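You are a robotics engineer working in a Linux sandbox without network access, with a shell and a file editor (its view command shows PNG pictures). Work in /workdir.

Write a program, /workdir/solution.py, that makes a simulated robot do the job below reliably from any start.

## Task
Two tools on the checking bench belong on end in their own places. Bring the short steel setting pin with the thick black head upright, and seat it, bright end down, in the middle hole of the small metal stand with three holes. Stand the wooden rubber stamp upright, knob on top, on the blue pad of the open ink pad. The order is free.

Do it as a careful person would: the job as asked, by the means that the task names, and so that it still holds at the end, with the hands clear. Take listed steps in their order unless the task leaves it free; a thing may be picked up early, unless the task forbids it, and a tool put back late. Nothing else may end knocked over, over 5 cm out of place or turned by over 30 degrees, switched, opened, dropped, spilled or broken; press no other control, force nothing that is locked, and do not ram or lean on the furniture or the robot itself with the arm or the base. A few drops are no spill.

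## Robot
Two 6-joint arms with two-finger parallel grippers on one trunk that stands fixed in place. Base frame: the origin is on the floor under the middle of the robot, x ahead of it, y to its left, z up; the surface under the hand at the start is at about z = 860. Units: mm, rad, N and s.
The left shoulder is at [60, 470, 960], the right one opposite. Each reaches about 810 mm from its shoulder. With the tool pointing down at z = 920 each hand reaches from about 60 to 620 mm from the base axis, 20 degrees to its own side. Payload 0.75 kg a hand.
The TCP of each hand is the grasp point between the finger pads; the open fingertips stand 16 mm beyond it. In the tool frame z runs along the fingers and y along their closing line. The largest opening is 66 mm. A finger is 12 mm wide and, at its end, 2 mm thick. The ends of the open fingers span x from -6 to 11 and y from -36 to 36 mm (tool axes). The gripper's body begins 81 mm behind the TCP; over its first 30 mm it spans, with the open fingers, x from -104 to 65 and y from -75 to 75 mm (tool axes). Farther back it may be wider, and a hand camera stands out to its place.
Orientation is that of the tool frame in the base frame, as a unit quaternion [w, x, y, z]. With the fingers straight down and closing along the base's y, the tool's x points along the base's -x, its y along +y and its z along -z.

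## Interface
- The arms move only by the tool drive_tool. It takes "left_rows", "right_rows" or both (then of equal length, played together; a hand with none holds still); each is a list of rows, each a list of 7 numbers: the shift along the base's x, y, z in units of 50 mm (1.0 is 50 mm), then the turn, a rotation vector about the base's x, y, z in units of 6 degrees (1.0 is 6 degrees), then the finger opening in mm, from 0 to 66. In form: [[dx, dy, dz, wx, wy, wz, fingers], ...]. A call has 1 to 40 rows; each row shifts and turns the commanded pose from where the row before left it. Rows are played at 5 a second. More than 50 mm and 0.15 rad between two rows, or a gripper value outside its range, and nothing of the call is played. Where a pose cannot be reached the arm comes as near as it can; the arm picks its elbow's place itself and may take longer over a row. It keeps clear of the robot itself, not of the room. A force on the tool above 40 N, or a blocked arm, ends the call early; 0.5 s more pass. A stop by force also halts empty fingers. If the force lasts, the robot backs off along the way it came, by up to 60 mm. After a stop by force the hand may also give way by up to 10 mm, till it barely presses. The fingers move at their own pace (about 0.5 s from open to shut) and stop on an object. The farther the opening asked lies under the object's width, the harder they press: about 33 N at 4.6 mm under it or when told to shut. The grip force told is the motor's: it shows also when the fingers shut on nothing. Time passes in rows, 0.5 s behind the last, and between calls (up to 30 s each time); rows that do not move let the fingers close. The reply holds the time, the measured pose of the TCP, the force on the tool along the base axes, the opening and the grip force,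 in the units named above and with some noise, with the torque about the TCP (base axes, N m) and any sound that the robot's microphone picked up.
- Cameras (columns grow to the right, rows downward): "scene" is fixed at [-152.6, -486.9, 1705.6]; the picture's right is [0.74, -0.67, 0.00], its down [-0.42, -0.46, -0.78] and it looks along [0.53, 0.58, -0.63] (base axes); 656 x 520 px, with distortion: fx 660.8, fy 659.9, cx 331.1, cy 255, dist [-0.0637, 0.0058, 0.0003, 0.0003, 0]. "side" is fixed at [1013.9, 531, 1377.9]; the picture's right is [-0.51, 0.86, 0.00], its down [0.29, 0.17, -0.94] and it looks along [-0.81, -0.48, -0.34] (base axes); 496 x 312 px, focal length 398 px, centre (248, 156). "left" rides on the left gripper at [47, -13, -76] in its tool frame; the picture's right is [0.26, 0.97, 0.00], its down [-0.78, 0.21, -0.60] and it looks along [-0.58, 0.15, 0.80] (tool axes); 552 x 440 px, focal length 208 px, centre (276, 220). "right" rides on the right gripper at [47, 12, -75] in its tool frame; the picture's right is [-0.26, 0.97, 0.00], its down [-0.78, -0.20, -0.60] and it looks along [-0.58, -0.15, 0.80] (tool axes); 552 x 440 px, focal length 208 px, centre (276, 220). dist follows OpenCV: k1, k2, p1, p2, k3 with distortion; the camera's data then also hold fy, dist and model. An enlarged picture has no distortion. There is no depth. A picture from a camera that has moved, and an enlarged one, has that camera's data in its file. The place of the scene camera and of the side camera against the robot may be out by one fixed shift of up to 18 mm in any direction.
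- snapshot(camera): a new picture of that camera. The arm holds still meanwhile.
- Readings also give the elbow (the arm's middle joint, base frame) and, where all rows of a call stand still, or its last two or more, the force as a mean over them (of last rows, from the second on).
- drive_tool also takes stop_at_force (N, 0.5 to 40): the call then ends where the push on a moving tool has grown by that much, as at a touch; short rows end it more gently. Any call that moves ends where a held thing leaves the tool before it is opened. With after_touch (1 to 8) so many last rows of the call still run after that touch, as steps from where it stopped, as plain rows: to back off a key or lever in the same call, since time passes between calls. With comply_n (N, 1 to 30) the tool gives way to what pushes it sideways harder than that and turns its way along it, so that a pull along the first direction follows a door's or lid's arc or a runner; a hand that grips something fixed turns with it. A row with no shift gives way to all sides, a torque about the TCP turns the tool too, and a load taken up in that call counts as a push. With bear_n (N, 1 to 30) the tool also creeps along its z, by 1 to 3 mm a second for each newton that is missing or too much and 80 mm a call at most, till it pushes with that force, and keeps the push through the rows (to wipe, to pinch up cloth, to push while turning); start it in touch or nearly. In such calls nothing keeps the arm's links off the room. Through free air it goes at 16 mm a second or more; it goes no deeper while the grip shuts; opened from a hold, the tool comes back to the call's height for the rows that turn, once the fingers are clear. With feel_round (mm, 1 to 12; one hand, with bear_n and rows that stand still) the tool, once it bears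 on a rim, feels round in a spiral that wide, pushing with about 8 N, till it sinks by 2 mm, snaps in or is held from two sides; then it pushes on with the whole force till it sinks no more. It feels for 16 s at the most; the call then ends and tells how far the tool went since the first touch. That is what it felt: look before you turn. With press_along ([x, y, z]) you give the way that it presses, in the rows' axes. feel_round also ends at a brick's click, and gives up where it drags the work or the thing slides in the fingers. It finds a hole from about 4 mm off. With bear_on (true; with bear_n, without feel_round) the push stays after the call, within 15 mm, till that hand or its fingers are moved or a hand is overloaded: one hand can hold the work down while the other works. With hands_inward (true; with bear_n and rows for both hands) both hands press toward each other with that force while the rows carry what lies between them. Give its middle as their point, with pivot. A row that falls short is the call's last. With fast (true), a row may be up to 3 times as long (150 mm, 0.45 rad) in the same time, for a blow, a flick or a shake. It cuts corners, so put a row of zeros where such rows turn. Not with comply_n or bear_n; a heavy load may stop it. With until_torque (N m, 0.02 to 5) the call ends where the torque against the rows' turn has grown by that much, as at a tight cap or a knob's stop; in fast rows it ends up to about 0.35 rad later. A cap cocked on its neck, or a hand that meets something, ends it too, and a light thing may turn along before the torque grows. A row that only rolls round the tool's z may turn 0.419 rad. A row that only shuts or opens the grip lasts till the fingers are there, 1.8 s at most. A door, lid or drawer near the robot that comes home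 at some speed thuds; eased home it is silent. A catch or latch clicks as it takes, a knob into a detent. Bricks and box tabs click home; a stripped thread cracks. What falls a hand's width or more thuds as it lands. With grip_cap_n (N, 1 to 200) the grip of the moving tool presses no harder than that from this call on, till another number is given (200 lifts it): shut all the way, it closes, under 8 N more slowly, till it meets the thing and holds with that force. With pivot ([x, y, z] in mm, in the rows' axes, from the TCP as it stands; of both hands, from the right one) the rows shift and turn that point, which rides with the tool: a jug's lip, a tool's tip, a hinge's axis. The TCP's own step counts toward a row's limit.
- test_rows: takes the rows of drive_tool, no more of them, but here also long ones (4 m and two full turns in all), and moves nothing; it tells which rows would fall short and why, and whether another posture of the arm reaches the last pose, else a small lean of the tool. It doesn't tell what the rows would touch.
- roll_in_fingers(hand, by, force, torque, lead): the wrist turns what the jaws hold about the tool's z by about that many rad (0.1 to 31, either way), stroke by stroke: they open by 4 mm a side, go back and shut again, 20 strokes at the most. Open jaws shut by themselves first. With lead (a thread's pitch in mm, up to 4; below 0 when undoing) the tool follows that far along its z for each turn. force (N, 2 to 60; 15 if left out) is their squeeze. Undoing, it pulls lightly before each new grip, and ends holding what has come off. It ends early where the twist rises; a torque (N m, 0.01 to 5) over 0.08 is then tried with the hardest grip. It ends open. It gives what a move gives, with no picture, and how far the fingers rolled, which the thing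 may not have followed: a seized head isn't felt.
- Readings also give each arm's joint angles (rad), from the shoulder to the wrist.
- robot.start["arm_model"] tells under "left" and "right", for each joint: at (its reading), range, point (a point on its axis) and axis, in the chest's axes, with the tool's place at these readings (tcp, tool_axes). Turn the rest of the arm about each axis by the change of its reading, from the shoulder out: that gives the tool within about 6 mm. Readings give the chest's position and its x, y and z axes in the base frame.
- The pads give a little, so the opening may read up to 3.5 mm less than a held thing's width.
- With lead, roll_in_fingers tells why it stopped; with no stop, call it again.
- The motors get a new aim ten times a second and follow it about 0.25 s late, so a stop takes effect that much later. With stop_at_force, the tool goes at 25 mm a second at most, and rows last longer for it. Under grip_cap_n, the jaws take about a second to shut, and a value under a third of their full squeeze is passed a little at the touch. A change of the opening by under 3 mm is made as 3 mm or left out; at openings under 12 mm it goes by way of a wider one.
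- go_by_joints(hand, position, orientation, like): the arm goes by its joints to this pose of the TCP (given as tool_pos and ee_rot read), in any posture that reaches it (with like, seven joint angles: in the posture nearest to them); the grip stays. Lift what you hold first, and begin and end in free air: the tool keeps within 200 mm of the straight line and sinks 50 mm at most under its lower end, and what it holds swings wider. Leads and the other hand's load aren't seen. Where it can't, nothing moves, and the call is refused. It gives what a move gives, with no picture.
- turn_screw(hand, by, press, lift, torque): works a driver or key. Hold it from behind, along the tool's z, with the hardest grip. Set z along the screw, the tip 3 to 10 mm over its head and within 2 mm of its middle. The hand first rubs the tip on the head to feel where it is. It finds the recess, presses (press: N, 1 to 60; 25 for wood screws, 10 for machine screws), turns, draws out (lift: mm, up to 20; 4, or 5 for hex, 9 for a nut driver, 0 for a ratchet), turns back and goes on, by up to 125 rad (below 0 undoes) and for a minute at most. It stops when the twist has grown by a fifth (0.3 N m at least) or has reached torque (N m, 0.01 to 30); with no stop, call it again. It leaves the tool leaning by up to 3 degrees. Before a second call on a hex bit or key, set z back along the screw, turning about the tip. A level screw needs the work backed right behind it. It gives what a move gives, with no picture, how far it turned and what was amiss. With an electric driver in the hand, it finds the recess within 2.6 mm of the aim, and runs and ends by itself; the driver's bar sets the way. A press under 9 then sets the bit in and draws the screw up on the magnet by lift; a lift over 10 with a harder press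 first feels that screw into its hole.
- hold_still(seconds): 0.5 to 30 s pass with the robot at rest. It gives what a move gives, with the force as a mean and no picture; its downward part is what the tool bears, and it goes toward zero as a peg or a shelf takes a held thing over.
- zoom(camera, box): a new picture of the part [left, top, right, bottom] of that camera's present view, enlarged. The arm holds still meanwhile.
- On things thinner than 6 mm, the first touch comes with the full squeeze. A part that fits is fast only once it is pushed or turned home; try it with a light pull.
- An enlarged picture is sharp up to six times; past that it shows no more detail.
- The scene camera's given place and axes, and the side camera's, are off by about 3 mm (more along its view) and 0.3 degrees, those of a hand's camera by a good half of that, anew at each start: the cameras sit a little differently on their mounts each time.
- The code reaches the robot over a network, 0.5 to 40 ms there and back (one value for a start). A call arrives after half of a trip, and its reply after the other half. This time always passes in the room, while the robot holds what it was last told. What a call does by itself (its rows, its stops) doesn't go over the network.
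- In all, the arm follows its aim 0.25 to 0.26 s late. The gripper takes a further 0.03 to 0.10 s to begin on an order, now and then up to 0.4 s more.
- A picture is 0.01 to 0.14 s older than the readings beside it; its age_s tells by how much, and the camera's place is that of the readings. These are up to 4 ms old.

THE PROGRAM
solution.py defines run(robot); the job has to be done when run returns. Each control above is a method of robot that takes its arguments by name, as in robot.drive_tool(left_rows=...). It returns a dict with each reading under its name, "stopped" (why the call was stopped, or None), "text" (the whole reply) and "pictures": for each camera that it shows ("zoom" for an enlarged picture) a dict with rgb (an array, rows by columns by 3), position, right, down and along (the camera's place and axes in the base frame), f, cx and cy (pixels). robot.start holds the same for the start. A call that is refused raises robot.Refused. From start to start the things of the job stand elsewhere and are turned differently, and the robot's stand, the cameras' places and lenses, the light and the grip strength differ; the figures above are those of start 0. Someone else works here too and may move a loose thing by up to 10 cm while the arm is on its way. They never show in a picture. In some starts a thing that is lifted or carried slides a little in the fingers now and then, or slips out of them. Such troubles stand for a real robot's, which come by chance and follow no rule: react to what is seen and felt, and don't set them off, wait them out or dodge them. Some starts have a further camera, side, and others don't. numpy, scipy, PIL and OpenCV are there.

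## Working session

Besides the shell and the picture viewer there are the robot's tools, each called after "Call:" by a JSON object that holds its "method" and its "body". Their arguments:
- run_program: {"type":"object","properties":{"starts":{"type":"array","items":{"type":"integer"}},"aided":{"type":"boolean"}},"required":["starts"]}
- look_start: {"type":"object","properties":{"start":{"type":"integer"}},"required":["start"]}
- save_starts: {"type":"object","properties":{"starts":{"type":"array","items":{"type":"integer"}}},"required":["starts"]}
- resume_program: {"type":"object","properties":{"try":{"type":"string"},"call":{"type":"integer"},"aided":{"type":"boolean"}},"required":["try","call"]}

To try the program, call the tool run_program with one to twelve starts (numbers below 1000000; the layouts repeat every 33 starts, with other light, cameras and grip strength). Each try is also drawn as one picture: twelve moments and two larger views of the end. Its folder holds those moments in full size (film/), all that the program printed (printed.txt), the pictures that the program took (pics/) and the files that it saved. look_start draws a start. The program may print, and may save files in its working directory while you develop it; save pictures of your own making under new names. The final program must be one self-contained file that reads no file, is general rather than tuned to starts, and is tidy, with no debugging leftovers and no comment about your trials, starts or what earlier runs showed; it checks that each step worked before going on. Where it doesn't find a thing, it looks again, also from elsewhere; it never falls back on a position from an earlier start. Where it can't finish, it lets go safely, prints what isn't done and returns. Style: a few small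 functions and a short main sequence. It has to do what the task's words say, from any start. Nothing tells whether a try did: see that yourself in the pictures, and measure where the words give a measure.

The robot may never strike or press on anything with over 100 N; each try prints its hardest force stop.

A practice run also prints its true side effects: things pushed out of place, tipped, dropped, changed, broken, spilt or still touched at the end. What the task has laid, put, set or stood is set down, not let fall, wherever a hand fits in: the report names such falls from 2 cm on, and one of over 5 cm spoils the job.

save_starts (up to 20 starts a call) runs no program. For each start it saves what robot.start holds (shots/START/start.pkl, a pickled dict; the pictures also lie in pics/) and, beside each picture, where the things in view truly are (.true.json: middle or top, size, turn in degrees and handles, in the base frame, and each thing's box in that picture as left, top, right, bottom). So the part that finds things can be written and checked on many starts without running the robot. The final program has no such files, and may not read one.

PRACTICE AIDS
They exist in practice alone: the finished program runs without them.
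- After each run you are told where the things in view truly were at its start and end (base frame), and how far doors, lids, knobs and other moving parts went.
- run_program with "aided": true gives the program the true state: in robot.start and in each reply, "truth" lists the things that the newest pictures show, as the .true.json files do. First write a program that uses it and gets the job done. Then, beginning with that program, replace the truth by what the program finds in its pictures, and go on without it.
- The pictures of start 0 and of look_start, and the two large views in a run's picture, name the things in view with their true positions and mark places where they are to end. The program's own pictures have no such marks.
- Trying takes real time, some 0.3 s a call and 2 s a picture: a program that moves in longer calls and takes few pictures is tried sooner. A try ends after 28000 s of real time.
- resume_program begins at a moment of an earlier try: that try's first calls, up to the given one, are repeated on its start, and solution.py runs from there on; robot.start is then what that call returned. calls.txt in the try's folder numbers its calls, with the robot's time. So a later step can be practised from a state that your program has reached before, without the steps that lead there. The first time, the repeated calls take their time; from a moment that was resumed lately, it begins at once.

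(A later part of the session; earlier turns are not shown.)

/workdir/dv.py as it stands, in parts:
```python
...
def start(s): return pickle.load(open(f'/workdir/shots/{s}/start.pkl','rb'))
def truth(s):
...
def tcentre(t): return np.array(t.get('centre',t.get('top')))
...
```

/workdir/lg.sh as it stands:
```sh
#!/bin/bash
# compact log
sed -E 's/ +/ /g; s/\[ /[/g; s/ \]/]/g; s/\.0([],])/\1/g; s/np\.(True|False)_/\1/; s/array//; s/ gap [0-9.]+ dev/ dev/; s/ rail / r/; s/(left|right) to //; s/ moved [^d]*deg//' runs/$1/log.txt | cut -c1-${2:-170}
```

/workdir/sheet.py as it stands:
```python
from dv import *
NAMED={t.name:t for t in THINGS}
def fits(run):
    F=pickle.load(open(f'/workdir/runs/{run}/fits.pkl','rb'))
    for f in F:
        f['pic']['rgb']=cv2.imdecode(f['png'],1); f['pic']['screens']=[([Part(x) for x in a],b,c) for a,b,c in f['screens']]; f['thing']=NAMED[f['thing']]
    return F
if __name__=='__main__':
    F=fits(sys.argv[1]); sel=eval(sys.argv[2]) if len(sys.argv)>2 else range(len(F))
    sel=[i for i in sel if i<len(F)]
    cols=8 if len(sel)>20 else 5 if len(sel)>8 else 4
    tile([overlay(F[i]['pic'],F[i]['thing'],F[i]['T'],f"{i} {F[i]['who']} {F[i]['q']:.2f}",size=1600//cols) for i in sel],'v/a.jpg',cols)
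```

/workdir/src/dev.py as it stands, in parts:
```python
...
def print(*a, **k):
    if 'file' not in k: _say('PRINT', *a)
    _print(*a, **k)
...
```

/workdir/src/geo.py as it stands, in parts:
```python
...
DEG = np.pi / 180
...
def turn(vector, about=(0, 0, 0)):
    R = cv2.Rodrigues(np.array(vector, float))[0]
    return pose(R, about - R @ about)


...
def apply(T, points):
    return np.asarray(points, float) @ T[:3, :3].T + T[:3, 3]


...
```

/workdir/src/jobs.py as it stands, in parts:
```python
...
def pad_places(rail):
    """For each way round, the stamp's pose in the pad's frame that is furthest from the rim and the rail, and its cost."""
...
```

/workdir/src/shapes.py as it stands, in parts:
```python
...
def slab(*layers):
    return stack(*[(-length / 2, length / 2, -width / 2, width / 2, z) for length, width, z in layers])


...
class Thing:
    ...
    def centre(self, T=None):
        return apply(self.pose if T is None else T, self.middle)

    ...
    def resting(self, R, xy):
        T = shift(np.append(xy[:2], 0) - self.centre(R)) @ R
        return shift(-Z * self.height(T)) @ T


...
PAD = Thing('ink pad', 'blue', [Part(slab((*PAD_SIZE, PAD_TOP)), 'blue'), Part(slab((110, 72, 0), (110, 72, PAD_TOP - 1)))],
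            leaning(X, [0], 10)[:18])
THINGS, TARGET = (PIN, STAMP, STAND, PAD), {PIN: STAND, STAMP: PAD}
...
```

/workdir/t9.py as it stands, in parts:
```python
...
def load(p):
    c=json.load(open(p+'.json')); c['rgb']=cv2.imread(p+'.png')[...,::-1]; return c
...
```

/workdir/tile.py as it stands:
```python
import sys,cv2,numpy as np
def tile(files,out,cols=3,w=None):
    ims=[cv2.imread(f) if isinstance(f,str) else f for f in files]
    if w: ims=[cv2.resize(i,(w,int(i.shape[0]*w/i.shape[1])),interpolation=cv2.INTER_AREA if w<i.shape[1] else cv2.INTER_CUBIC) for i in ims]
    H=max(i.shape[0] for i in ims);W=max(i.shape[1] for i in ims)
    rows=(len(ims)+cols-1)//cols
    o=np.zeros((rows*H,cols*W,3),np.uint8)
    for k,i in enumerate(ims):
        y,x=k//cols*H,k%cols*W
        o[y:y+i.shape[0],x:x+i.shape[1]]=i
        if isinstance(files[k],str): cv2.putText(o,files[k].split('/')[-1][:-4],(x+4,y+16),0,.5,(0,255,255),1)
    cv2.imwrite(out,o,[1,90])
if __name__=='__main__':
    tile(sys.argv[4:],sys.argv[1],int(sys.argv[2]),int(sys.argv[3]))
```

```bash
cd /workdir && cat src/exp.py; ./lg.sh 018_start12 170 | grep -E '\] move|HELD' | sed -n 7,50p; python3 -c "
import pickle;s=pickle.load(open('shots/0/start.pkl','rb'));print({k:v for k,v in s.items() if k.startswith('left')})"
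```

```text
def resumed(robot):
    pics={}
    for c in ('scene','side','left','right'):
        try: pics.update(robot.snapshot(camera=c)['pictures'])
        except robot.Refused: pass
    robot.start['pictures']=pics
    return Cell(robot)
def show(cell,arm,tag):
    thing,held=arm.load
    pic=cell.picture(arm.side,[thing.centre(arm.pose@held)],thing.radius+15)
    tool=camera_pose(pic)@inv(arm.mount)
    guesses=[tool@turn(v*DEG,GRIP)@held for v in (0*X,10*Y,-10*Y,10*Z,-10*Z,10*X,-10*X)]
    q,T=locate(pic,thing,guesses,12,firmness((5,3,5),(10,10,10),tool))
    H=inv(tool)@T; arm.load=thing,H
    _print(tag,f't {_NOW[0]:.0f} q {q:.2f} gap {arm.gap} F {arm.robot.last.get(arm.side+"_finger_force")} hold',apply(H,thing.hold),'axis',(100*H[:3,2]).round(),'x',(100*H[:3,0]).round())
def _run(robot):
    global GRIP
    GRIP=np.array(EXP['grip']); STAMP.hold=Z*EXP['hold']
    cell=resumed(robot); arm=cell.arms['left']; arm.opening=60; cell.rail=515
    cell.search('left',[STAMP],np.array([490,65,890]))
    PAD.pose=PAD.resting(turn(Z*-18*DEG),np.array([434,298,0]))
    target,places,costs=places_for(cell,STAMP)
    arm,grasp,goal=plan(cell,STAMP,target.pose@places,costs,EXP['slants'])
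    if EXP['cap']: robot.drive_tool(left_rows=[[0]*6+[60]],grip_cap_n=EXP['cap'])
    pick(cell,arm,STAMP,grasp)
    show(cell,arm,'lifted')
    cell.travel(arm,shift(Z*40)@goal@grasp); show(cell,arm,'carried')
    for _ in range(2):
        robot.hold_still(seconds=15); arm.grip(0); show(cell,arm,'waited')
EXP=dict(grip=(-4.5,0,6.),hold=61,cap=0,slants=(0,50))
[25 34.2] HELD True [-4.2 0.4 6.6] axis [-81. 1. -59.] gap 21.0
[27 37.1] HELD True [-4.3 0.4 6.7] axis [-81. 1. -59.] gap 21.0
[28 39.9] move [423.8 -275.1 966.6] err [-0.5 -3.5 -3.6] 0.6deg F [-1.9 0.3 3.6] dev [-2. -26. 21. -9. -12. -2.]
[29 39.9] HELD True [-4.3 0.3 6.7] axis [-81. 1. -58.] gap 21.0
[30 41.6] move [423.5 -275.5 958.2] err [-0.7 -2. -2.] 0.6deg F [-8. -7.1 0.7] dev [-4. -24. 23. -2. -2. -12.]
[31 41.6] HELD True [-4.3 0.4 6.8] axis [-82. 1. -58.] gap 21.0
[32 43.6] move [423.5 -275.7 952.5] err [1.5 1. 0.4] 0.6deg F [1.7 0.1 5.9] dev [-9. -27. 14. -5. -13. -7.]
[33 43.6] HELD True [-4.3 0.3 6.8] axis [-81. 1. -58.] gap 21.0
[34 45.2] move [423.4 -275.7 949.6] err [0.8 0.9 3.2] 0.7deg F [0.2 -3.4 7.1] dev [-6. -30. 12. -11. -10. -3.]
[35 45.2] HELD True [-4.3 0.3 6.8] axis [-81. 1. -58.] gap 21.0
[36 46.9] move [423.5 -276. 949.3] err [0.5 1.1 3.3] 1.0deg F [2.8 5.4 12.6] dev [-1. -34. 12. -27. -2. 15.]
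[37 46.9] HELD True [-4.3 0.3 6.8] axis [-81. 1. -58.] gap 21.0
[38 48.5] move [423.7 -275.7 949.2] err [0.5 1. 3.4] 0.7deg F [-5.6 -4.2 10.6] dev [1. -40. 15. -37. -2. 16.]
[40 51] move [424.3 -275.8 964.8] err [-2.4 -0.6 -6.] 0.6deg F [-0.4 0.4 -12.2] dev [-1. 16. 31. -12. -12. 7.]
[41 51] HELD True [-4.3 0.3 6.8] axis [-82. 1. -58.] gap 21.0
[42 52.7] move [423.6 -275.4 955.] err [0.6 0.8 3.1] 0.2deg F [-1.8 -1.4 4.5] dev [-2. -23. 17. 1. -7. -11.]
[43 52.7] HELD True [-4.3 0.4 6.7] axis [-81. 1. -58.] gap 21.0
[44 54.5] move [423.5 -275.6 954.6] err [0.6 0.5 1.7] 0.4deg F [-0.2 2.1 5.6] dev [-4. -27. 16. -1. -10. -9.]
[45 54.5] HELD True [-4.3 0.3 6.7] axis [-81. 1. -58.] gap 21.0
[46 56.1] move [423.7 -275.6 952.9] err [0.5 0.7 0.1] 0.4deg F [-0.6 2.2 6.6] dev [-3. -27. 18. -9. -11. -0.]
[47 56.1] HELD True [-4.3 0.3 6.7] axis [-81. 1. -58.] gap 21.0
[48 57.7] move [423.3 -275.7 949.5] err [1. 0.7 3.3] 0.5deg F [-2.6 0.5 7.2] dev [-3. -32. 13. -13. -10. -2.]
[49 57.7] HELD True [-4.3 0.3 6.7] axis [-81. 1. -58.] gap 21.0
[50 59.3] move [423.5 -275.8 949.5] err [1.4 0.5 3.2] 0.8deg F [-4.2 -3.1 12.2] dev [-2. -36. 13. -28. -9. 7.]
[51 59.3] HELD True [-4.5 0.3 6.9] axis [-82. 1. -57.] gap 21.0
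[52 61.1] move [423.5 -275.8 949.4] err [1.2 0.4 3.3] 0.3deg F [4.9 2.1 13.9] dev [-7. -42. 8. -19. -15. -7.]
[54 63.4] move [424.1 -275.9 965.] err [-0.5 -0.5 -4.] 0.4deg F [0.3 0.2 -12.3] dev [-4. 13. 29. -9. -17. -0.]
[55 63.4] HELD True [-4.5 0.4 6.9] axis [-82. 1. -57.] gap 21.0
[56 65.2] move [423.6 -275.8 957.1] err [0.2 0.1 1.] 0.2deg F [-3.9 -2. 2.8] dev [-4. -21. 17. -1. -7. -7.]
[57 65.2] HELD True [-4.5 0.4 6.9] axis [-82. 1. -57.] gap 21.0
[58 67] move [423.3 -275.6 954.3] err [2.1 1.2 1.4] 0.3deg F [1.2 2.8 5.4] dev [-7. -20. 10. -1. -10. -11.]
[59 67] HELD True [-4.5 0.3 6.9] axis [-82. 1. -57.] gap 21.0
[60 68.7] move [423.7 -275.8 952.3] err [0. -0.8 0.3] 0.2deg F [2.4 0.3 6.2] dev [-9. -25. 14. -6. -16. -7.]
[61 68.7] HELD True [-4.5 0.3 6.9] axis [-82. 1. -57.] gap 21.0
[62 70.1] move [423.4 -276. 949.2] err [0.1 -0.6 3.2] 0.6deg F [0.1 0.4 10.1] dev [-8. -32. 13. -13. -10. -6.]
[63 70.1] HELD True [-4.5 0.3 6.9] axis [-82. 1. -57.] gap 21.0
[64 71.8] move [423.4 -276.1 949.1] err [0.3 -0.3 3.2] 1.0deg F [-7.8 -7.4 8.5] dev [-4. -39. 23. -31. -7. -3.]
[65 71.8] HELD True [-4.5 0.4 6.9] axis [-82. 1. -57.] gap 21.0
[66 73.5] move [423.7 -276.1 949.] err [0.3 -0.5 3.3] 0.4deg F [-11.6 -6.7 13.8] dev [-5. -48. 24. -32. -7. -10.]
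[68 76] move [424.4 -276.2 964.7] err [-2.7 -2.6 -4.7] 0.7deg F [0.8 -0.5 -12.7] dev [-6. 10. 33. -12. -18. -0.]
[69 76] HELD True [-4.6 0.4 6.9] axis [-82. 1. -57.] gap 21.0
[70 77.7] move [423.5 -275.8 956.4] err [-0.4 0.7 0.6] 0.3deg F [-9.9 -9.3 -0.3] dev [-5. -24. 28. 3. -9. -14.]
[71 77.7] HELD True [-4.5 0.4 6.9] axis [-83. 1. -56.] gap 21.0
[72 79.6] move [423.6 -275.9 953.4] err [2.8 3.5 2.7] 0.9deg F [1.8 0.5 5.] dev [-7. -21. 13. -1. -12. -6.]
{'left_tool_pos': [300.1, 470.2, 1157.8], 'left_ee_rot': [-0.004, 0.001, 1.0, -0.001], 'left_force': [-0.9, 0.3, -0.4], 'left_ft_torque': [0.05, 0.02, 0.04], 'left_finger_gap': 65.9, 'left_finger_force': 0.0, 'left_joint angles': [-0.002, -0.337, 0.0, 1.585, 0.002, 1.901, -0.003], 'left_elbow': [17.0, 469.9, 1263.1]}
```

```bash
cd /workdir && cat > solution.py <<'E'
def run(robot):
    r=robot.hold_still(seconds=0.5); print(r['text'][:0], r['right_tool_pos'], r['right_ee_rot'])
    r=robot.drive_tool(right_rows=[[0,0,0,0,0,0,0]]*2, bear_n=4, feel_round=4, press_along=[0,0,-1])
    print(r['text'][:900]); print([k for k in r])
    r=robot.snapshot(camera='right')
    print([(t['name'],t.get('centre'),t.get('tilt')) for t in r.get('truth',[])])
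E
```

```text
(no output)
```

Call:
{"method": "resume_program", "body": {"try": "018_start12", "call": 33, "aided": true}}

```text
start 12: the program ran to its end; ended at 59 s after 3 calls; force stops 0; side effects: pin is still touched; picture: runs/019_start12/film.png
truly, at the start (base frame, mm): setting pin middle [484.0, -119.0, 871.0], turned -89.0 degrees; middle pin stand hole top [430.0, -270.0, 872.0], turned -90.0 degrees; rubber stamp middle [480.0, 19.0, 893.0], turned -91.0 degrees; ink pad top [332.0, 78.0, 874.0], turned -104.0 degrees; pin stand middle [430.0, -270.0, 879.0], turned -90.0 degrees; ink pad middle [367.0, 70.0, 868.0], turned -104.0 degrees; left bench drawer middle [398.0, 347.0, 741.0], slid to 0.0 (shut 0.0, open 360.0)
truly, at the end (base frame, mm): setting pin middle [435.0, -274.0, 920.0], turned 65.0 degrees; middle pin stand hole top [430.0, -272.0, 872.0], turned -90.0 degrees; rubber stamp middle [480.0, 19.0, 893.0], turned -91.0 degrees; ink pad top [332.0, 78.0, 874.0], turned -104.0 degrees; pin stand middle [430.0, -272.0, 879.0], turned -90.0 degrees; spare flat rail middle [562.0, 50.0, 895.0], turned -90.0 degrees; ink pad middle [367.0, 70.0, 868.0], turned -104.0 degrees; scanner switch middle [614.0, -632.0, 905.0], slid to 0.0 (shut 0.0, open 16.0); spare box rail middle [685.0, 50.0, 924.0], turned -90.0 degrees; left battery catch middle [650.0, -609.0, 1077.0], turned to 0.0 degrees (shut 0.0, open 50.0); scanner tool head middle [649.0, -642.0, 965.0], turned -90.0 degrees; left bench drawer middle [398.0, 347.0, 741.0], slid to 0.0 (shut 0.0, open 360.0)
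truly, parts that move: left bench drawer slides from 0 (shut) to 360 (open) mm: 0 at the start, 0 to 0 on the way, 0 at the end; middle bench drawer slides from 0 (shut) to 360 (open) mm: 0 at the start, 0 to 0 on the way, 0 at the end; scanner switch slides from 0 (shut) to 16 (open) mm: 0 at the start, 0 to 0 on the way, 0 at the end; left battery catch turns from 0 (shut) to 50 (open) degrees: 0 at the start, 0 to 0 on the way, 0 at the end
 [424.9, -274.8, 952.9] [0.438, 0.123, 0.889, -0.054]
t: 58.6
left_tool_pos: [299.9, 470.4, 1157.4]
left_ee_rot: [-0.007, 0.0, 1.0, 0.001]
left_force: [-0.5, 0.7, 0.0]
left_mean force: [-0.15, 0.15, -0.12]
left_ft_torque: [0.0, -0.03, -0.05]
left_finger_gap: 66.0
left_finger_force: 0.1
left_joint angles: [0.0, -0.333, 0.0, 1.585, -0.002, 1.904, -0.002]
left_elbow: [17.9, 470.0, 1262.9]
right_tool_pos: [429.6, -281.2, 933.7]
right_ee_rot: [0.444, 0.124, 0.885, -0.054]
right_force: [0.7, 0.1, 0.7]
right_mean force: [-0.13, 0.63, 8.45]
right_ft_torque: [0.11, 0.09, 0.05]
right_finger_gap: 21.0
right_finger_force: 32.8
right_joint angles: [0.819, 0.103, 0.0, 2.192, -1.297, 0.824, 2.039]
right_elbow: [121.7, -404.0, 1251.9]
right joints allow a turn about the tool's z of: [0.873, -5.061]
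the right tool went since the first touch: [4.8, -6.0, -19.3]
chest position: [-0.2, -0.2, 960.0]
chest axes: [[1.0, 0.0, 0.0001], [0.0, 1.0, 0.0], [-0.0001, 0.
['stopped', 'text', 't', 'left_tool_pos', 'left_ee_rot', 'left_force', 'left_mean force', 'left_ft_torque', 'left_finger_gap', 'left_finger_force', 'left_joint angles', 'left_elbow', 'right_tool_pos', 'right_ee_rot', 'right_force', 'right_mean force', 'right_ft_torque', 'right_finger_gap', 'right_finger_force', 'right_joint angles', 'right_elbow', "right joints allow a turn about the tool's z of", 'the right tool went since the first touch', 'chest position', 'chest axes', 'stopped in row 2 (right hand)', 'truth', 'pictures']
[('setting pin', [435.0, -274.0, 920.0], 9), ('middle pin stand hole', None, None), ('rubber stamp', [480.0, 19.0, 893.0], 56), ('ink pad', None, None), ('pin stand', [430.0, -272.0, 879.0], 0), ('spare flat rail', [562.0, 50.0, 895.0], 0), ('ink pad', [367.0, 70.0, 868.0], 0), ('scanner switch', [614.0, -632.0, 905.0], None), ('spare box rail', [685.0, 50.0, 924.0], 0), ('left battery catch', [650.0, -609.0, 1077.0], None), ('scanner tool head', [649.0, -642.0, 965.0], 0), ('left bench drawer', [398.0, 347.0, 741.0], None)]
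```

```bash
cd /workdir && export OMP_NUM_THREADS=1 && ./lg.sh 018_start30 150 | grep -E 'RAIL|examine' | cut -c1-110 | head -40; cat t15.py | head -40
```

```text
[1 0] RAIL 519.0
[2 0] fit#0 examine g pin q=0.60 c=[488.6 -62.5 875.] tilt 91 true [484, -69, 871] tilt 90 yaw -89.0
[3 0] fit#1 examine stamp q=0.52 c=[497. 92.9 884.] tilt 49 true [485, 77, 895] tilt 50 yaw -72.0
[4 0] fit#2 examine stand q=0.60 c=[434.4 -212.5 879.8] tilt 1 true [430, -220, 879] tilt 0 yaw -90.0
[5 0] fit#3 examine k pad q=0.53 c=[525.3 174.2 870.1] tilt 2 true [522, 168, 874] tilt None yaw -167.0
[8 8.7] fit#4 examine g pin q=0.73 c=[487.8 -61.4 872.] tilt 92 true [484, -69, 871] tilt 90 yaw -89.0
[8 8.7] RAIL 517.0
[30 39] fit#13 examine stand q=0.66 c=[434.1 -206. 882.9] tilt 3 true [430, -220, 879] tilt 0 yaw -90.0
[76 91.8] fit#47 examine stamp q=0.48 c=[499.7 84.8 898.7] tilt 44 true [485, 77, 895] tilt 50 yaw -72.0
[76 91.8] RAIL 532.0
[93 108.2] fit#54 examine k pad q=0.36 c=[535.4 160.8 885.6] tilt 3 true [522, 168, 874] tilt None yaw -167.0
[93 108.2] RAIL 549.0
[94 108.2] fit#55 examine k pad q=0.26 c=[551.1 174.9 870.5] tilt 3 true [522, 168, 874] tilt None yaw -167.0
[131 151] fit#75 examine k pad q=0.28 c=[533.5 162.9 885.5] tilt 1 true [522, 168, 874] tilt None yaw -167.0
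[131 151] RAIL 543.0
[132 151] fit#76 examine k pad q=0.24 c=[558.6 177.4 859.4] tilt 1 true [522, 168, 874] tilt None yaw -167.0
[178 217.4] fit#97 examine stamp q=0.33 c=[431.8 332.4 899.1] tilt 19 true [421, 315, 899] tilt 0 yaw -24.0
[179 217.4] fit#98 examine stamp q=0.62 c=[434.2 337.3 900.3] tilt 8 true [421, 315, 899] tilt 0 yaw -24.0
[194 241.9] fit#104 examine k pad q=0.44 c=[532.3 180.3 859.6] tilt 1 true [522, 168, 874] tilt None yaw -167.
[194 241.9] RAIL 525.0
[195 241.9] fit#105 examine k pad q=0.37 c=[513.4 158.6 868.3] tilt 1 true [522, 168, 874] tilt None yaw -167.
[195 241.9] RAIL 517.0
[216 265] fit#114 examine stamp q=0.34 c=[495.7 175.4 920.4] tilt 16 true [490, 161, 913] tilt 0 yaw 103.0
[216 265] RAIL 525.0
[217 265] fit#115 examine stamp q=0.23 c=[514.1 176.2 889.9] tilt 2 true [490, 161, 913] tilt 0 yaw 103.0
[239 289.2] fit#124 examine k pad q=0.49 c=[523.7 184.9 850.6] tilt 2 true [519, 168, 874] tilt None yaw -168.
[239 289.2] RAIL 518.0
[282 338] fit#144 examine k pad q=0.52 c=[523.8 184. 849.8] tilt 2 true [519, 168, 874] tilt None yaw -168.0
[282 338] RAIL 519.0
[300 358.1] fit#153 examine stamp q=0.44 c=[505.8 178.5 904.5] tilt 10 true [490, 163, 913] tilt 0 yaw 102.0
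[300 358.1] RAIL 526.0
[301 358.1] fit#154 examine stamp q=0.14 c=[535.2 172.2 893.7] tilt 54 true [490, 163, 913] tilt 0 yaw 102.0
[317 379.3] fit#161 examine k pad q=0.31 c=[526.8 179.3 852.2] tilt 1 true [520, 168, 874] tilt None yaw -168.
[317 379.3] RAIL 521.0
[318 379.3] fit#162 examine k pad q=0.27 c=[500.9 175.5 853.2] tilt 1 true [520, 168, 874] tilt None yaw -168.
[341 407.6] fit#171 examine stamp q=0.41 c=[512.3 186.8 895.] tilt 3 true [492, 172, 913] tilt 0 yaw 103.0
[341 407.6] RAIL 529.0
[342 407.6] fit#172 examine stamp q=0.38 c=[516. 187.7 889.9] tilt 3 true [492, 172, 913] tilt 0 yaw 103.0
[342 407.6] RAIL 532.0
[360 428.4] fit#181 examine k pad q=0.26 c=[511.8 169. 868.8] tilt 1 true [517, 175, 874] tilt None yaw -168.0
from sheet import *
for s in S:
    st=start(s); tr=truth(s); out=[]
    for c in ('scene','side'):
        if c in st['pictures']:
            t0=time.time(); r=rail_edge({**st['pictures'][c],'screens':[]},np.array([530,0,RAIL_LIP]),130,350,0); out.append(r and r-(tr['pin stand']['centre'][0]+83))
    print(s,out,end='; ')
print(time.time()-t0)
for run,rail in (('017_start2',513),('017_start3',563)):
  for i,f in enumerate(fits(run)):
    if f['who']!='examine' or f['q']<.4: continue
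    pic,th,T=f['pic'],f['thing'],f['T']; pic['screens']=pic['screens'][:1] if len(pic['screens'][0][0])==4 else []
    c=th.centre(T); dx=c[0]-tcentre(f['truth'].get(th.name))[0]
    print(i,th.name,[(lambda r: r and round(r-rail-dx,1))(rail_edge(pic,np.array([rail+d,c[1],RAIL_LIP+min(th.height(T),5)]),26,80,.6)) for d in (-14,0,14)])
```

```bash
cd /workdir && export OMP_NUM_THREADS=1 && python3 sheet.py 018_start30 "[3,47,54,58,62,75,104,105,124,144,161,181]"; ./lg.sh 018_start30 150 | awk 'f||/^\[194/{f=1;print}' | grep -E 'SIGHT|PLAN|PRINT|CONF|TOUCH|track k pad' | cut -c1-100| head -50
```

```text
[198 245.3] fit#108 track k pad q=0.34 c=[531.9 174.2 867.] tilt 1 true [522, 168, 874] tilt None ya
[198 245.3] SIGHT (([2.9, 4. , 38.8]), True)
[200 247.7] fit#110 track k pad q=0.29 c=[530.9 172.5 869.1] tilt 1 true [522, 168, 874] tilt None y
[200 247.7] SIGHT (([0.5, -1. , 23.5]), True)
[208 256.4] TOUCH True
[209 256.4] fit#112 track k pad q=0.27 c=[529.7 170. 868.1] tilt 1 true [522, 168, 874] tilt None ya
[209 256.4] SIGHT (([3.2, -5.4, 3.3]), False)
[213 262.8] fit#113 track k pad q=0.00 c=[534.9 182. 871.7] tilt 1 true [522, 168, 874] tilt None ya
[213 262.8] CONFIRMED left rubber stamp False
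[217 265] CONFIRMED left rubber stamp False
[217 265] PLAN ('left', 0)
[242 293.3] fit#127 track k pad q=0.40 c=[528.5 177.6 855.8] tilt 2 true [519, 168, 874] tilt None y
[242 293.3] SIGHT (([-2.3, 9.2, 44.5]), True)
[244 296] fit#129 track k pad q=0.37 c=[527.5 175. 859.8] tilt 2 true [519, 168, 874] tilt None yaw 
[244 296] SIGHT (([0.6, 2.6, 20.1]), True)
[251 303.3] TOUCH True
[252 303.3] fit#131 track k pad q=0.35 c=[526.5 173.8 863.2] tilt 1 true [519, 168, 874] tilt None y
[252 303.3] SIGHT (([5.1, -1.9, 5.9]), True)
[254 307.3] fit#133 track k pad q=0.33 c=[526.8 176.1 867.9] tilt 1 true [519, 168, 874] tilt None y
[254 307.3] SIGHT (([-3.2, -1.7, 25.6]), True)
[256 309.4] fit#135 track k pad q=0.38 c=[526.4 176.9 865.1] tilt 1 true [519, 168, 874] tilt None y
[256 309.4] SIGHT (([0.9, -1.9, 25.3]), True)
[264 318.1] TOUCH True
[265 318.1] fit#137 track k pad q=0.34 c=[525.2 174.8 864.4] tilt 2 true [519, 168, 874] tilt None y
[265 318.1] SIGHT (([3.9, 1.2, 3.]), True)
[267 321.2] fit#139 track k pad q=0.36 c=[526.9 177.8 865.1] tilt 1 true [519, 168, 874] tilt None y
[267 321.2] SIGHT (([-3. , -0.9, 32.9]), True)
[269 323.1] fit#141 track k pad q=0.39 c=[526.4 177.9 865.2] tilt 2 true [519, 168, 874] tilt None y
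[269 323.1] SIGHT (([3. , -0.6, 29.9]), True)
[275 330.3] TOUCH True
[276 330.3] fit#143 track k pad q=0.46 c=[525.3 175.2 863.2] tilt 2 true [519, 168, 874] tilt None y
[276 330.3] SIGHT (([3.5, 3.7, 5.2]), True)
[277 333.5] PRINT the stamp does not come to stand on the pad
[285 341.9] fit#147 track k pad q=0.42 c=[527.6 178.1 854.5] tilt 2 true [519, 168, 874] tilt None y
[285 341.9] SIGHT (([-1.7, 9.4, 43.8]), True)
[287 344.6] fit#149 track k pad q=0.35 c=[526.1 175.3 859.3] tilt 2 true [519, 168, 874] tilt None y
[287 344.6] SIGHT (([0.7, 3.1, 16.3]), True)
[292 349.9] TOUCH True
[293 349.9] fit#151 track k pad q=0.37 c=[525.8 174.4 861.5] tilt 2 true [519, 168, 874] tilt None y
[293 349.9] SIGHT (([1.6, -1.8, 2.2]), True)
[297 356.5] fit#152 track k pad q=0.00 c=[532. 182.7 864.5] tilt 2 true [519, 168, 874] tilt None ya
[297 356.5] CONFIRMED left rubber stamp False
[302 358.1] fit#155 track k pad q=0.27 c=[537.3 187.6 854.3] tilt 2 true [519, 168, 874] tilt None y
[302 358.1] CONFIRMED left rubber stamp False
[302 358.1] PLAN ('left', 15)
[321 382.5] fit#165 track k pad q=0.21 c=[525.2 176.7 857.1] tilt 2 true [520, 168, 874] tilt None y
[321 382.5] SIGHT (([-1.4, 4.5, 45.]), False)
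[323 385.1] fit#167 track k pad q=0.20 c=[524.1 175.9 857.9] tilt 2 true [520, 168, 874] tilt None y
[323 385.1] SIGHT (([4.1, -1.5, 29.2]), False)
[333 396.4] TOUCH True
```

View /workdir/v/a.jpg

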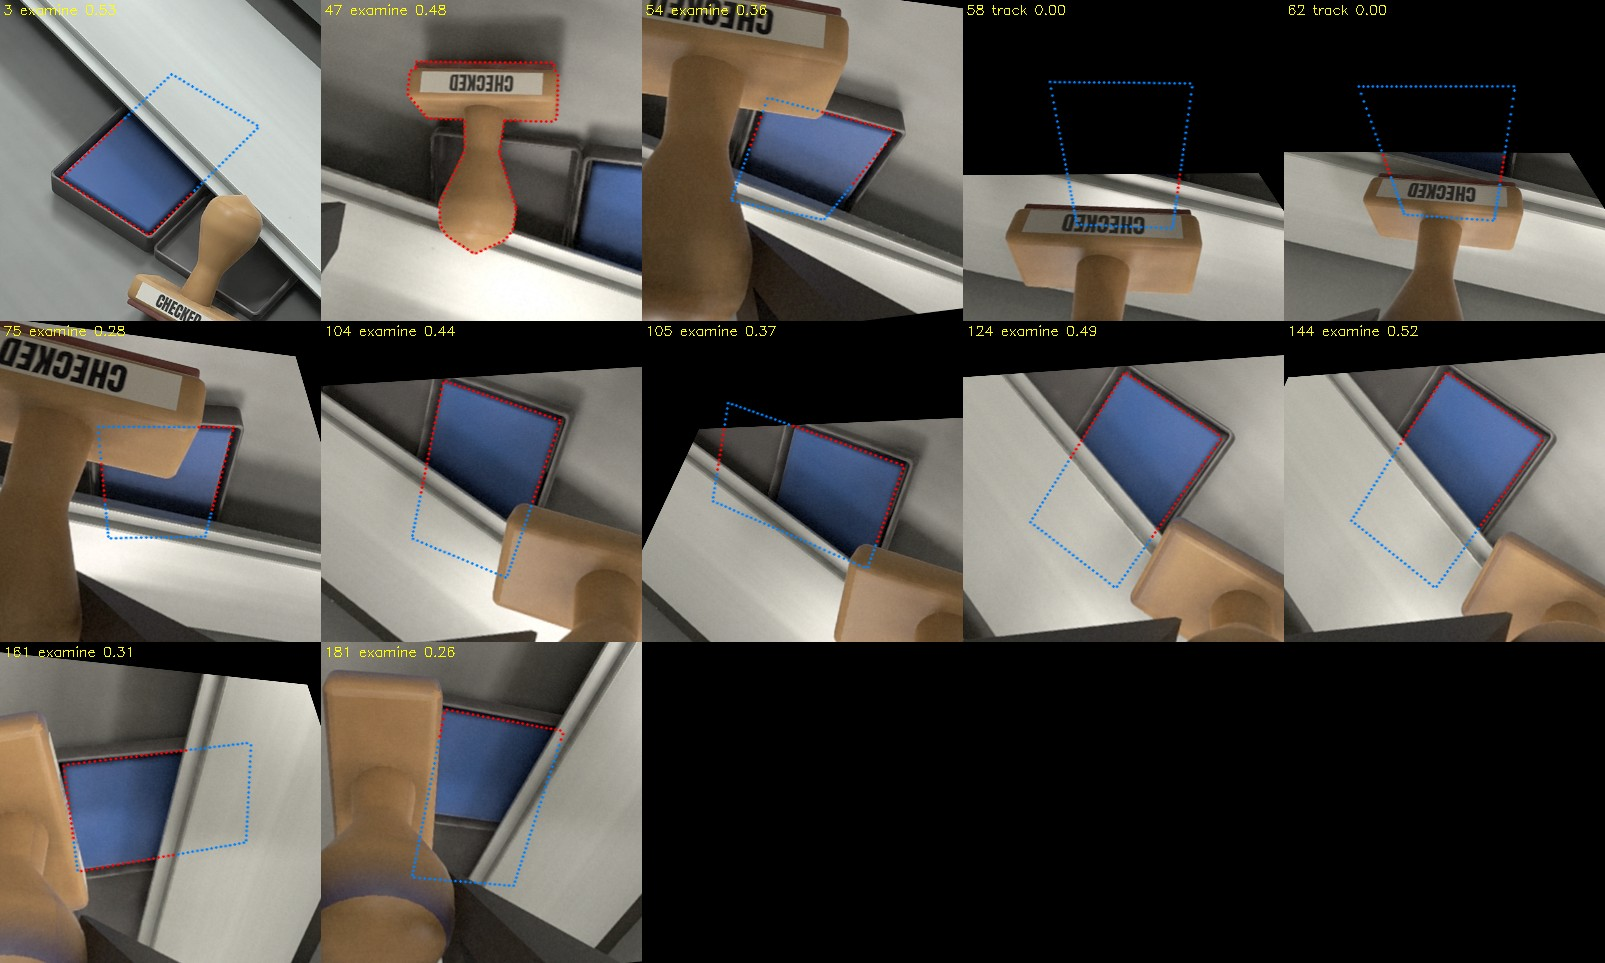

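```bash
cd /workdir && export OMP_NUM_THREADS=1 && cat t10.py; cat > t19.py <<'E'
import os; os.environ['PARTS']='geo shapes vision arm cell jobs'
from dv import *
seen=set()
for s in S:
    if s%33 in seen: continue
    seen.add(s%33)
    tr=truth(s); rail=tr['pin stand']['centre'][0]+83; p=tr['ink pad']
    PAD.pose=PAD.resting(turn(Z*(p['yaw']+0)*DEG),np.array(p['top']))
    pl,c=pad_places(rail); i=c.argmin()
    xs=apply(PAD.pose,slab((100,62,14)))[:,0]
    print(s,'rail',rail,'pad',p['top'],p['yaw'],'x range',(xs.min()-rail).round(),(xs.max()-rail).round(),'cost',c.min().round(2),'n',np.isfinite(c).sum(),pl[i][:2,3],i*10,'| stamp',tr['rubber stamp']['centre'],tr['rubber stamp'].get('tilt'))
E
python3 t19.py
```

```text
import os; os.environ['PARTS']='geo shapes vision arm cell jobs'
from dv import *
class Rb: pass
def truepose(tr):
    c=np.array(tr['setting pin']['centre']); PIN.pose=PIN.resting(turn(Z*-90*DEG)@turn(X*90*DEG),c)
    t=tr['rubber stamp']; R=turn(Z*t['yaw']*DEG)@turn(X*-t['tilt']*DEG); STAMP.pose=shift(np.array(t['centre'])-STAMP.centre(R))@R
    STAND.pose=STAND.resting(turn(Z*90*DEG),np.array(tr['pin stand']['centre']))
    PAD.pose=PAD.resting(turn(Z*tr['ink pad']['yaw']*DEG),np.array(tr['ink pad']['top']))
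def desc(arm,T):
    z=T[:3,2]; q=arm.joints(T)
    return f'hd {np.arctan2(z[1],z[0])/DEG:4.0f} lean {np.arccos(-z[2])/DEG:3.0f} q{q[1:].round(1)} s{strain(q):.1f}'
if __name__=='__main__':
  for s in S:
    rb=Rb(); rb.start=start(s); tr=truth(s); cell=Cell(rb); truepose(tr); cell.rail=tr['pin stand']['centre'][0]+83
    for th in (PIN,STAMP):
        if th is PIN and s not in (0,3,8,16,11): continue
        t0=time.time()
        goals,costs=final_places(cell,th)
        r=plan(cell,th,goals,costs,SLANTS[th])
        if r is None: print(s,th.name,'NO PLAN'); continue
        arm,g=r; p0=th.pose; arm.q=arm.joints(th.pose@g); arm.load,arm.held=th,inv(g); goal=best_place(cell,arm); arm.load=arm.held=None; rel=inv(TARGET[th].pose)@goal
        print(f'{s:2d}',th.name[-3:],arm.side[0],f'b{np.arccos(-g[2,2])/DEG:.0f}',desc(arm,th.pose@g),f'c{cell.clearance(th.pose@g,th.width+OPEN,th):.0f} |',desc(arm,goal@g),f'c{cell.clearance(goal@g,66,th):.0f}',rel[:2,3].round(),f'{np.arctan(rel[1,0]/rel[0,0])/DEG:.0f} {time.time()-t0:.1f}s')
0 rail 513.0 pad [382.0, 286.0, 874.0] 51.0 x range -187.0 -75.0 cost 0.0 n 10 [0. 0.] 0 | stamp [492.0, 70.0, 897.0] 43
2 rail 513.0 pad [434.0, 301.0, 874.0] -18.0 x range -136.0 -22.0 cost 0.0 n 10 [0. 0.] 0 | stamp [492.0, 70.0, 897.0] 43
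3 rail 563.0 pad [376.0, 195.0, 874.0] -2.0 x range -238.0 -136.0 cost 0.0 n 10 [0. 0.] 0 | stamp [542.0, 70.0, 897.0] 43
4 rail 563.0 pad [311.0, 172.0, 874.0] -99.0 x range -290.0 -214.0 cost 0.0 n 10 [0. 0.] 0 | stamp [542.0, 70.0, 897.0] 43
6 rail 513.0 pad [292.0, 294.0, 874.0] -67.0 x range -269.0 -173.0 cost 0.0 n 10 [0. 0.] 0 | stamp [492.0, 70.0, 897.0] 43
8 rail 563.0 pad [467.0, 341.0, 874.0] -30.0 x range -155.0 -37.0 cost 0.0 n 10 [0. 0.] 0 | stamp [542.0, 70.0, 897.0] 43
9 rail 563.0 pad [526.0, 133.0, 874.0] 75.0 x range -80.0 6.0 cost 0.02 n 10 [-6.  3.] 0 | stamp [524.0, 51.0, 899.0] 0
10 rail 563.0 pad [391.0, 225.0, 874.0] 10.0 x range -227.0 -117.0 cost 0.0 n 10 [0. 0.] 0 | stamp [542.0, 70.0, 897.0] 43
11 rail 513.0 pad [278.0, 207.0, 874.0] -90.0 x range -266.0 -204.0 cost 0.0 n 10 [0. 0.] 0 | stamp [492.0, 70.0, 897.0] 43
12 rail 513.0 pad [332.0, 78.0, 874.0] -104.0 x range -223.0 -139.0 cost 0.0 n 10 [0. 0.] 0 | stamp [480.0, 19.0, 893.0] 56
13 rail 563.0 pad [458.0, 279.0, 874.0] 147.0 x range -164.0 -46.0 cost 0.0 n 10 [0. 0.] 0 | stamp [542.0, 70.0, 897.0] 43
14 rail 513.0 pad [453.0, 347.0, 874.0] 129.0 x range -116.0 -4.0 cost 0.0 n 10 [0. 0.] 0 | stamp [492.0, 70.0, 897.0] 43
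15 rail 513.0 pad [490.0, 211.0, 874.0] 110.0 x range -69.0 23.0 cost 0.58 n 10 [9. 1.] 340 | stamp [492.0, 20.0, 897.0] 43
16 rail 563.0 pad [395.0, 257.0, 874.0] -65.0 x range -217.0 -119.0 cost 0.0 n 10 [0. 0.] 0 | stamp [542.0, 120.0, 897.0] 43
17 rail 513.0 pad [345.0, 232.0, 874.0] -136.0 x range -226.0 -110.0 cost 0.0 n 10 [0. 0.] 0 | stamp [492.0, 20.0, 897.0] 43
18 rail 513.0 pad [343.0, 241.0, 874.0] 29.0 x range -229.0 -111.0 cost 0.0 n 10 [0. 0.] 0 | stamp [492.0, 120.0, 897.0] 43
19 rail 513.0 pad [467.0, 172.0, 874.0] 142.0 x range -104.0 12.0 cost 0.02 n 10 [6. 3.] 0 | stamp [492.0, 20.0, 897.0] 43
20 rail 513.0 pad [357.0, 184.0, 874.0] -2.0 x range -207.0 -105.0 cost 0.0 n 10 [0. 0.] 0 | stamp [492.0, 70.0, 897.0] 43
22 rail 563.0 pad [499.0, 388.0, 874.0] 118.0 x range -115.0 -13.0 cost 0.0 n 10 [0. 0.] 0 | stamp [542.0, 120.0, 897.0] 43
23 rail 513.0 pad [421.0, 199.0, 874.0] -171.0 x range -146.0 -38.0 cost 0.0 n 10 [0. 0.] 0 | stamp [502.0, 54.0, 900.0] 30
25 rail 513.0 pad [423.0, 366.0, 874.0] 100.0 x range -129.0 -51.0 cost 0.0 n 10 [0. 0.] 0 | stamp [492.0, 70.0, 897.0] 43
26 rail 563.0 pad [458.0, 252.0, 874.0] -20.0 x range -163.0 -47.0 cost 0.0 n 10 [0. 0.] 0 | stamp [542.0, 20.0, 897.0] 43
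27 rail 563.0 pad [425.0, 279.0, 874.0] -140.0 x range -196.0 -80.0 cost 0.0 n 10 [0. 0.] 0 | stamp [542.0, 70.0, 897.0] 43
28 rail 513.0 pad [316.0, 289.0, 874.0] -143.0 x range -256.0 -138.0 cost 0.0 n 10 [0. 0.] 0 | stamp [492.0, 70.0, 897.0] 43
29 rail 563.0 pad [366.0, 170.0, 874.0] 178.0 x range -248.0 -146.0 cost 0.0 n 10 [0. 0.] 0 | stamp [542.0, 70.0, 897.0] 43
30 rail 513.0 pad [522.0, 168.0, 874.0] -167.0 x range -47.0 65.0 cost 2.28 n 4 [36. -1.] 90 | stamp [485.0, 77.0, 895.0] 50
32 rail 513.0 pad [331.0, 297.0, 874.0] -68.0 x range -229.0 -135.0 cost 0.0 n 10 [0. 0.] 0 | stamp [492.0, 20.0, 897.0] 43
```

```bash
cd /workdir && export OMP_NUM_THREADS=1 && cat > t20.py <<'E'
import pickle,sys,glob,numpy as np,collections
from dv import *
NAMED={t.name:t for t in THINGS}
D=collections.defaultdict(list)
for pat in sys.argv[1:]:
  for f in sorted(glob.glob(f'runs/{pat}*/fits.pkl')):
    for i,x in enumerate(pickle.load(open(f,'rb'))):
        t=x['truth'].get(x['thing'])
        if not t: continue
        th=NAMED[x['thing']]; d=norm(th.centre(x['T'])-tcentre(t))
        D[x['thing'],x['who'],'far' if x['pic']['position'][2]>1350 else 'hand',d<35].append(round(x['q'],2))
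for k in sorted(D):
    v=np.sort(D[k]); print(k,len(v),(v[:12] if k[3] else v[-8:]),'median',np.median(v))
E
python3 t20.py 017 018
```

```text
('ink pad', 'examine', 'far', np.True_) 6 [0.51 0.53 0.55 0.64 0.66 0.67] median 0.595
('ink pad', 'examine', 'hand', np.False_) 1 [0.24] median 0.24
('ink pad', 'examine', 'hand', np.True_) 19 [0.26 0.26 0.27 0.28 0.3  0.31 0.36 0.37 0.38 0.4  0.44 0.47] median 0.4
('ink pad', 'track', 'far', np.True_) 6 [0.3  0.51 0.54 0.58 0.61 0.62] median 0.56
('ink pad', 'track', 'hand', np.True_) 81 [0. 0. 0. 0. 0. 0. 0. 0. 0. 0. 0. 0.] median 0.28
('pin stand', 'examine', 'far', np.True_) 6 [0.58 0.6  0.6  0.61 0.63 0.67] median 0.605
('pin stand', 'examine', 'hand', np.True_) 7 [0.6  0.61 0.62 0.62 0.64 0.65 0.66] median 0.62
('pin stand', 'track', 'far', np.True_) 6 [0.56 0.56 0.57 0.59 0.59 0.6 ] median 0.58
('pin stand', 'track', 'hand', np.True_) 87 [0.41 0.45 0.46 0.52 0.55 0.56 0.56 0.59 0.59 0.59 0.6  0.6 ] median 0.65
('rubber stamp', 'examine', 'far', np.True_) 6 [0.46 0.47 0.48 0.5  0.52 0.6 ] median 0.49
('rubber stamp', 'examine', 'hand', np.False_) 5 [0.14 0.16 0.23 0.29 0.38] median 0.23
('rubber stamp', 'examine', 'hand', np.True_) 22 [0.18 0.24 0.25 0.26 0.29 0.33 0.34 0.35 0.41 0.44 0.46 0.48] median 0.47
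('rubber stamp', 'track', 'far', np.True_) 6 [0.32 0.41 0.42 0.43 0.44 0.45] median 0.425
('rubber stamp', 'track', 'hand', np.False_) 2 [0.   0.04] median 0.02
('rubber stamp', 'track', 'hand', np.True_) 72 [0.25 0.28 0.29 0.3  0.3  0.3  0.34 0.37 0.38 0.4  0.43 0.43] median 0.51
('rubber stamp', 'track_load', 'hand', np.True_) 95 [0.22 0.25 0.27 0.27 0.27 0.28 0.28 0.28 0.28 0.28 0.28 0.28] median 0.5
('setting pin', 'examine', 'far', np.False_) 6 [0.3  0.35 0.38 0.39 0.41 0.47] median 0.385
('setting pin', 'examine', 'far', np.True_) 7 [0.4  0.41 0.59 0.6  0.62 0.63 0.67] median 0.6
('setting pin', 'examine', 'hand', np.False_) 43 [0.34 0.37 0.38 0.38 0.39 0.39 0.4  0.41] median 0.16
('setting pin', 'examine', 'hand', np.True_) 7 [0.48 0.68 0.68 0.7  0.71 0.73 0.73] median 0.7
('setting pin', 'track', 'far', np.True_) 6 [0.66 0.71 0.73 0.74 0.76 0.78] median 0.735
('setting pin', 'track', 'hand', np.True_) 39 [0.48 0.49 0.5  0.51 0.55 0.57 0.6  0.6  0.61 0.62 0.63 0.65] median 0.66
('setting pin', 'track_load', 'hand', np.True_) 94 [0.49 0.5  0.54 0.54 0.54 0.54 0.55 0.55 0.56 0.56 0.56 0.56] median 0.6
```

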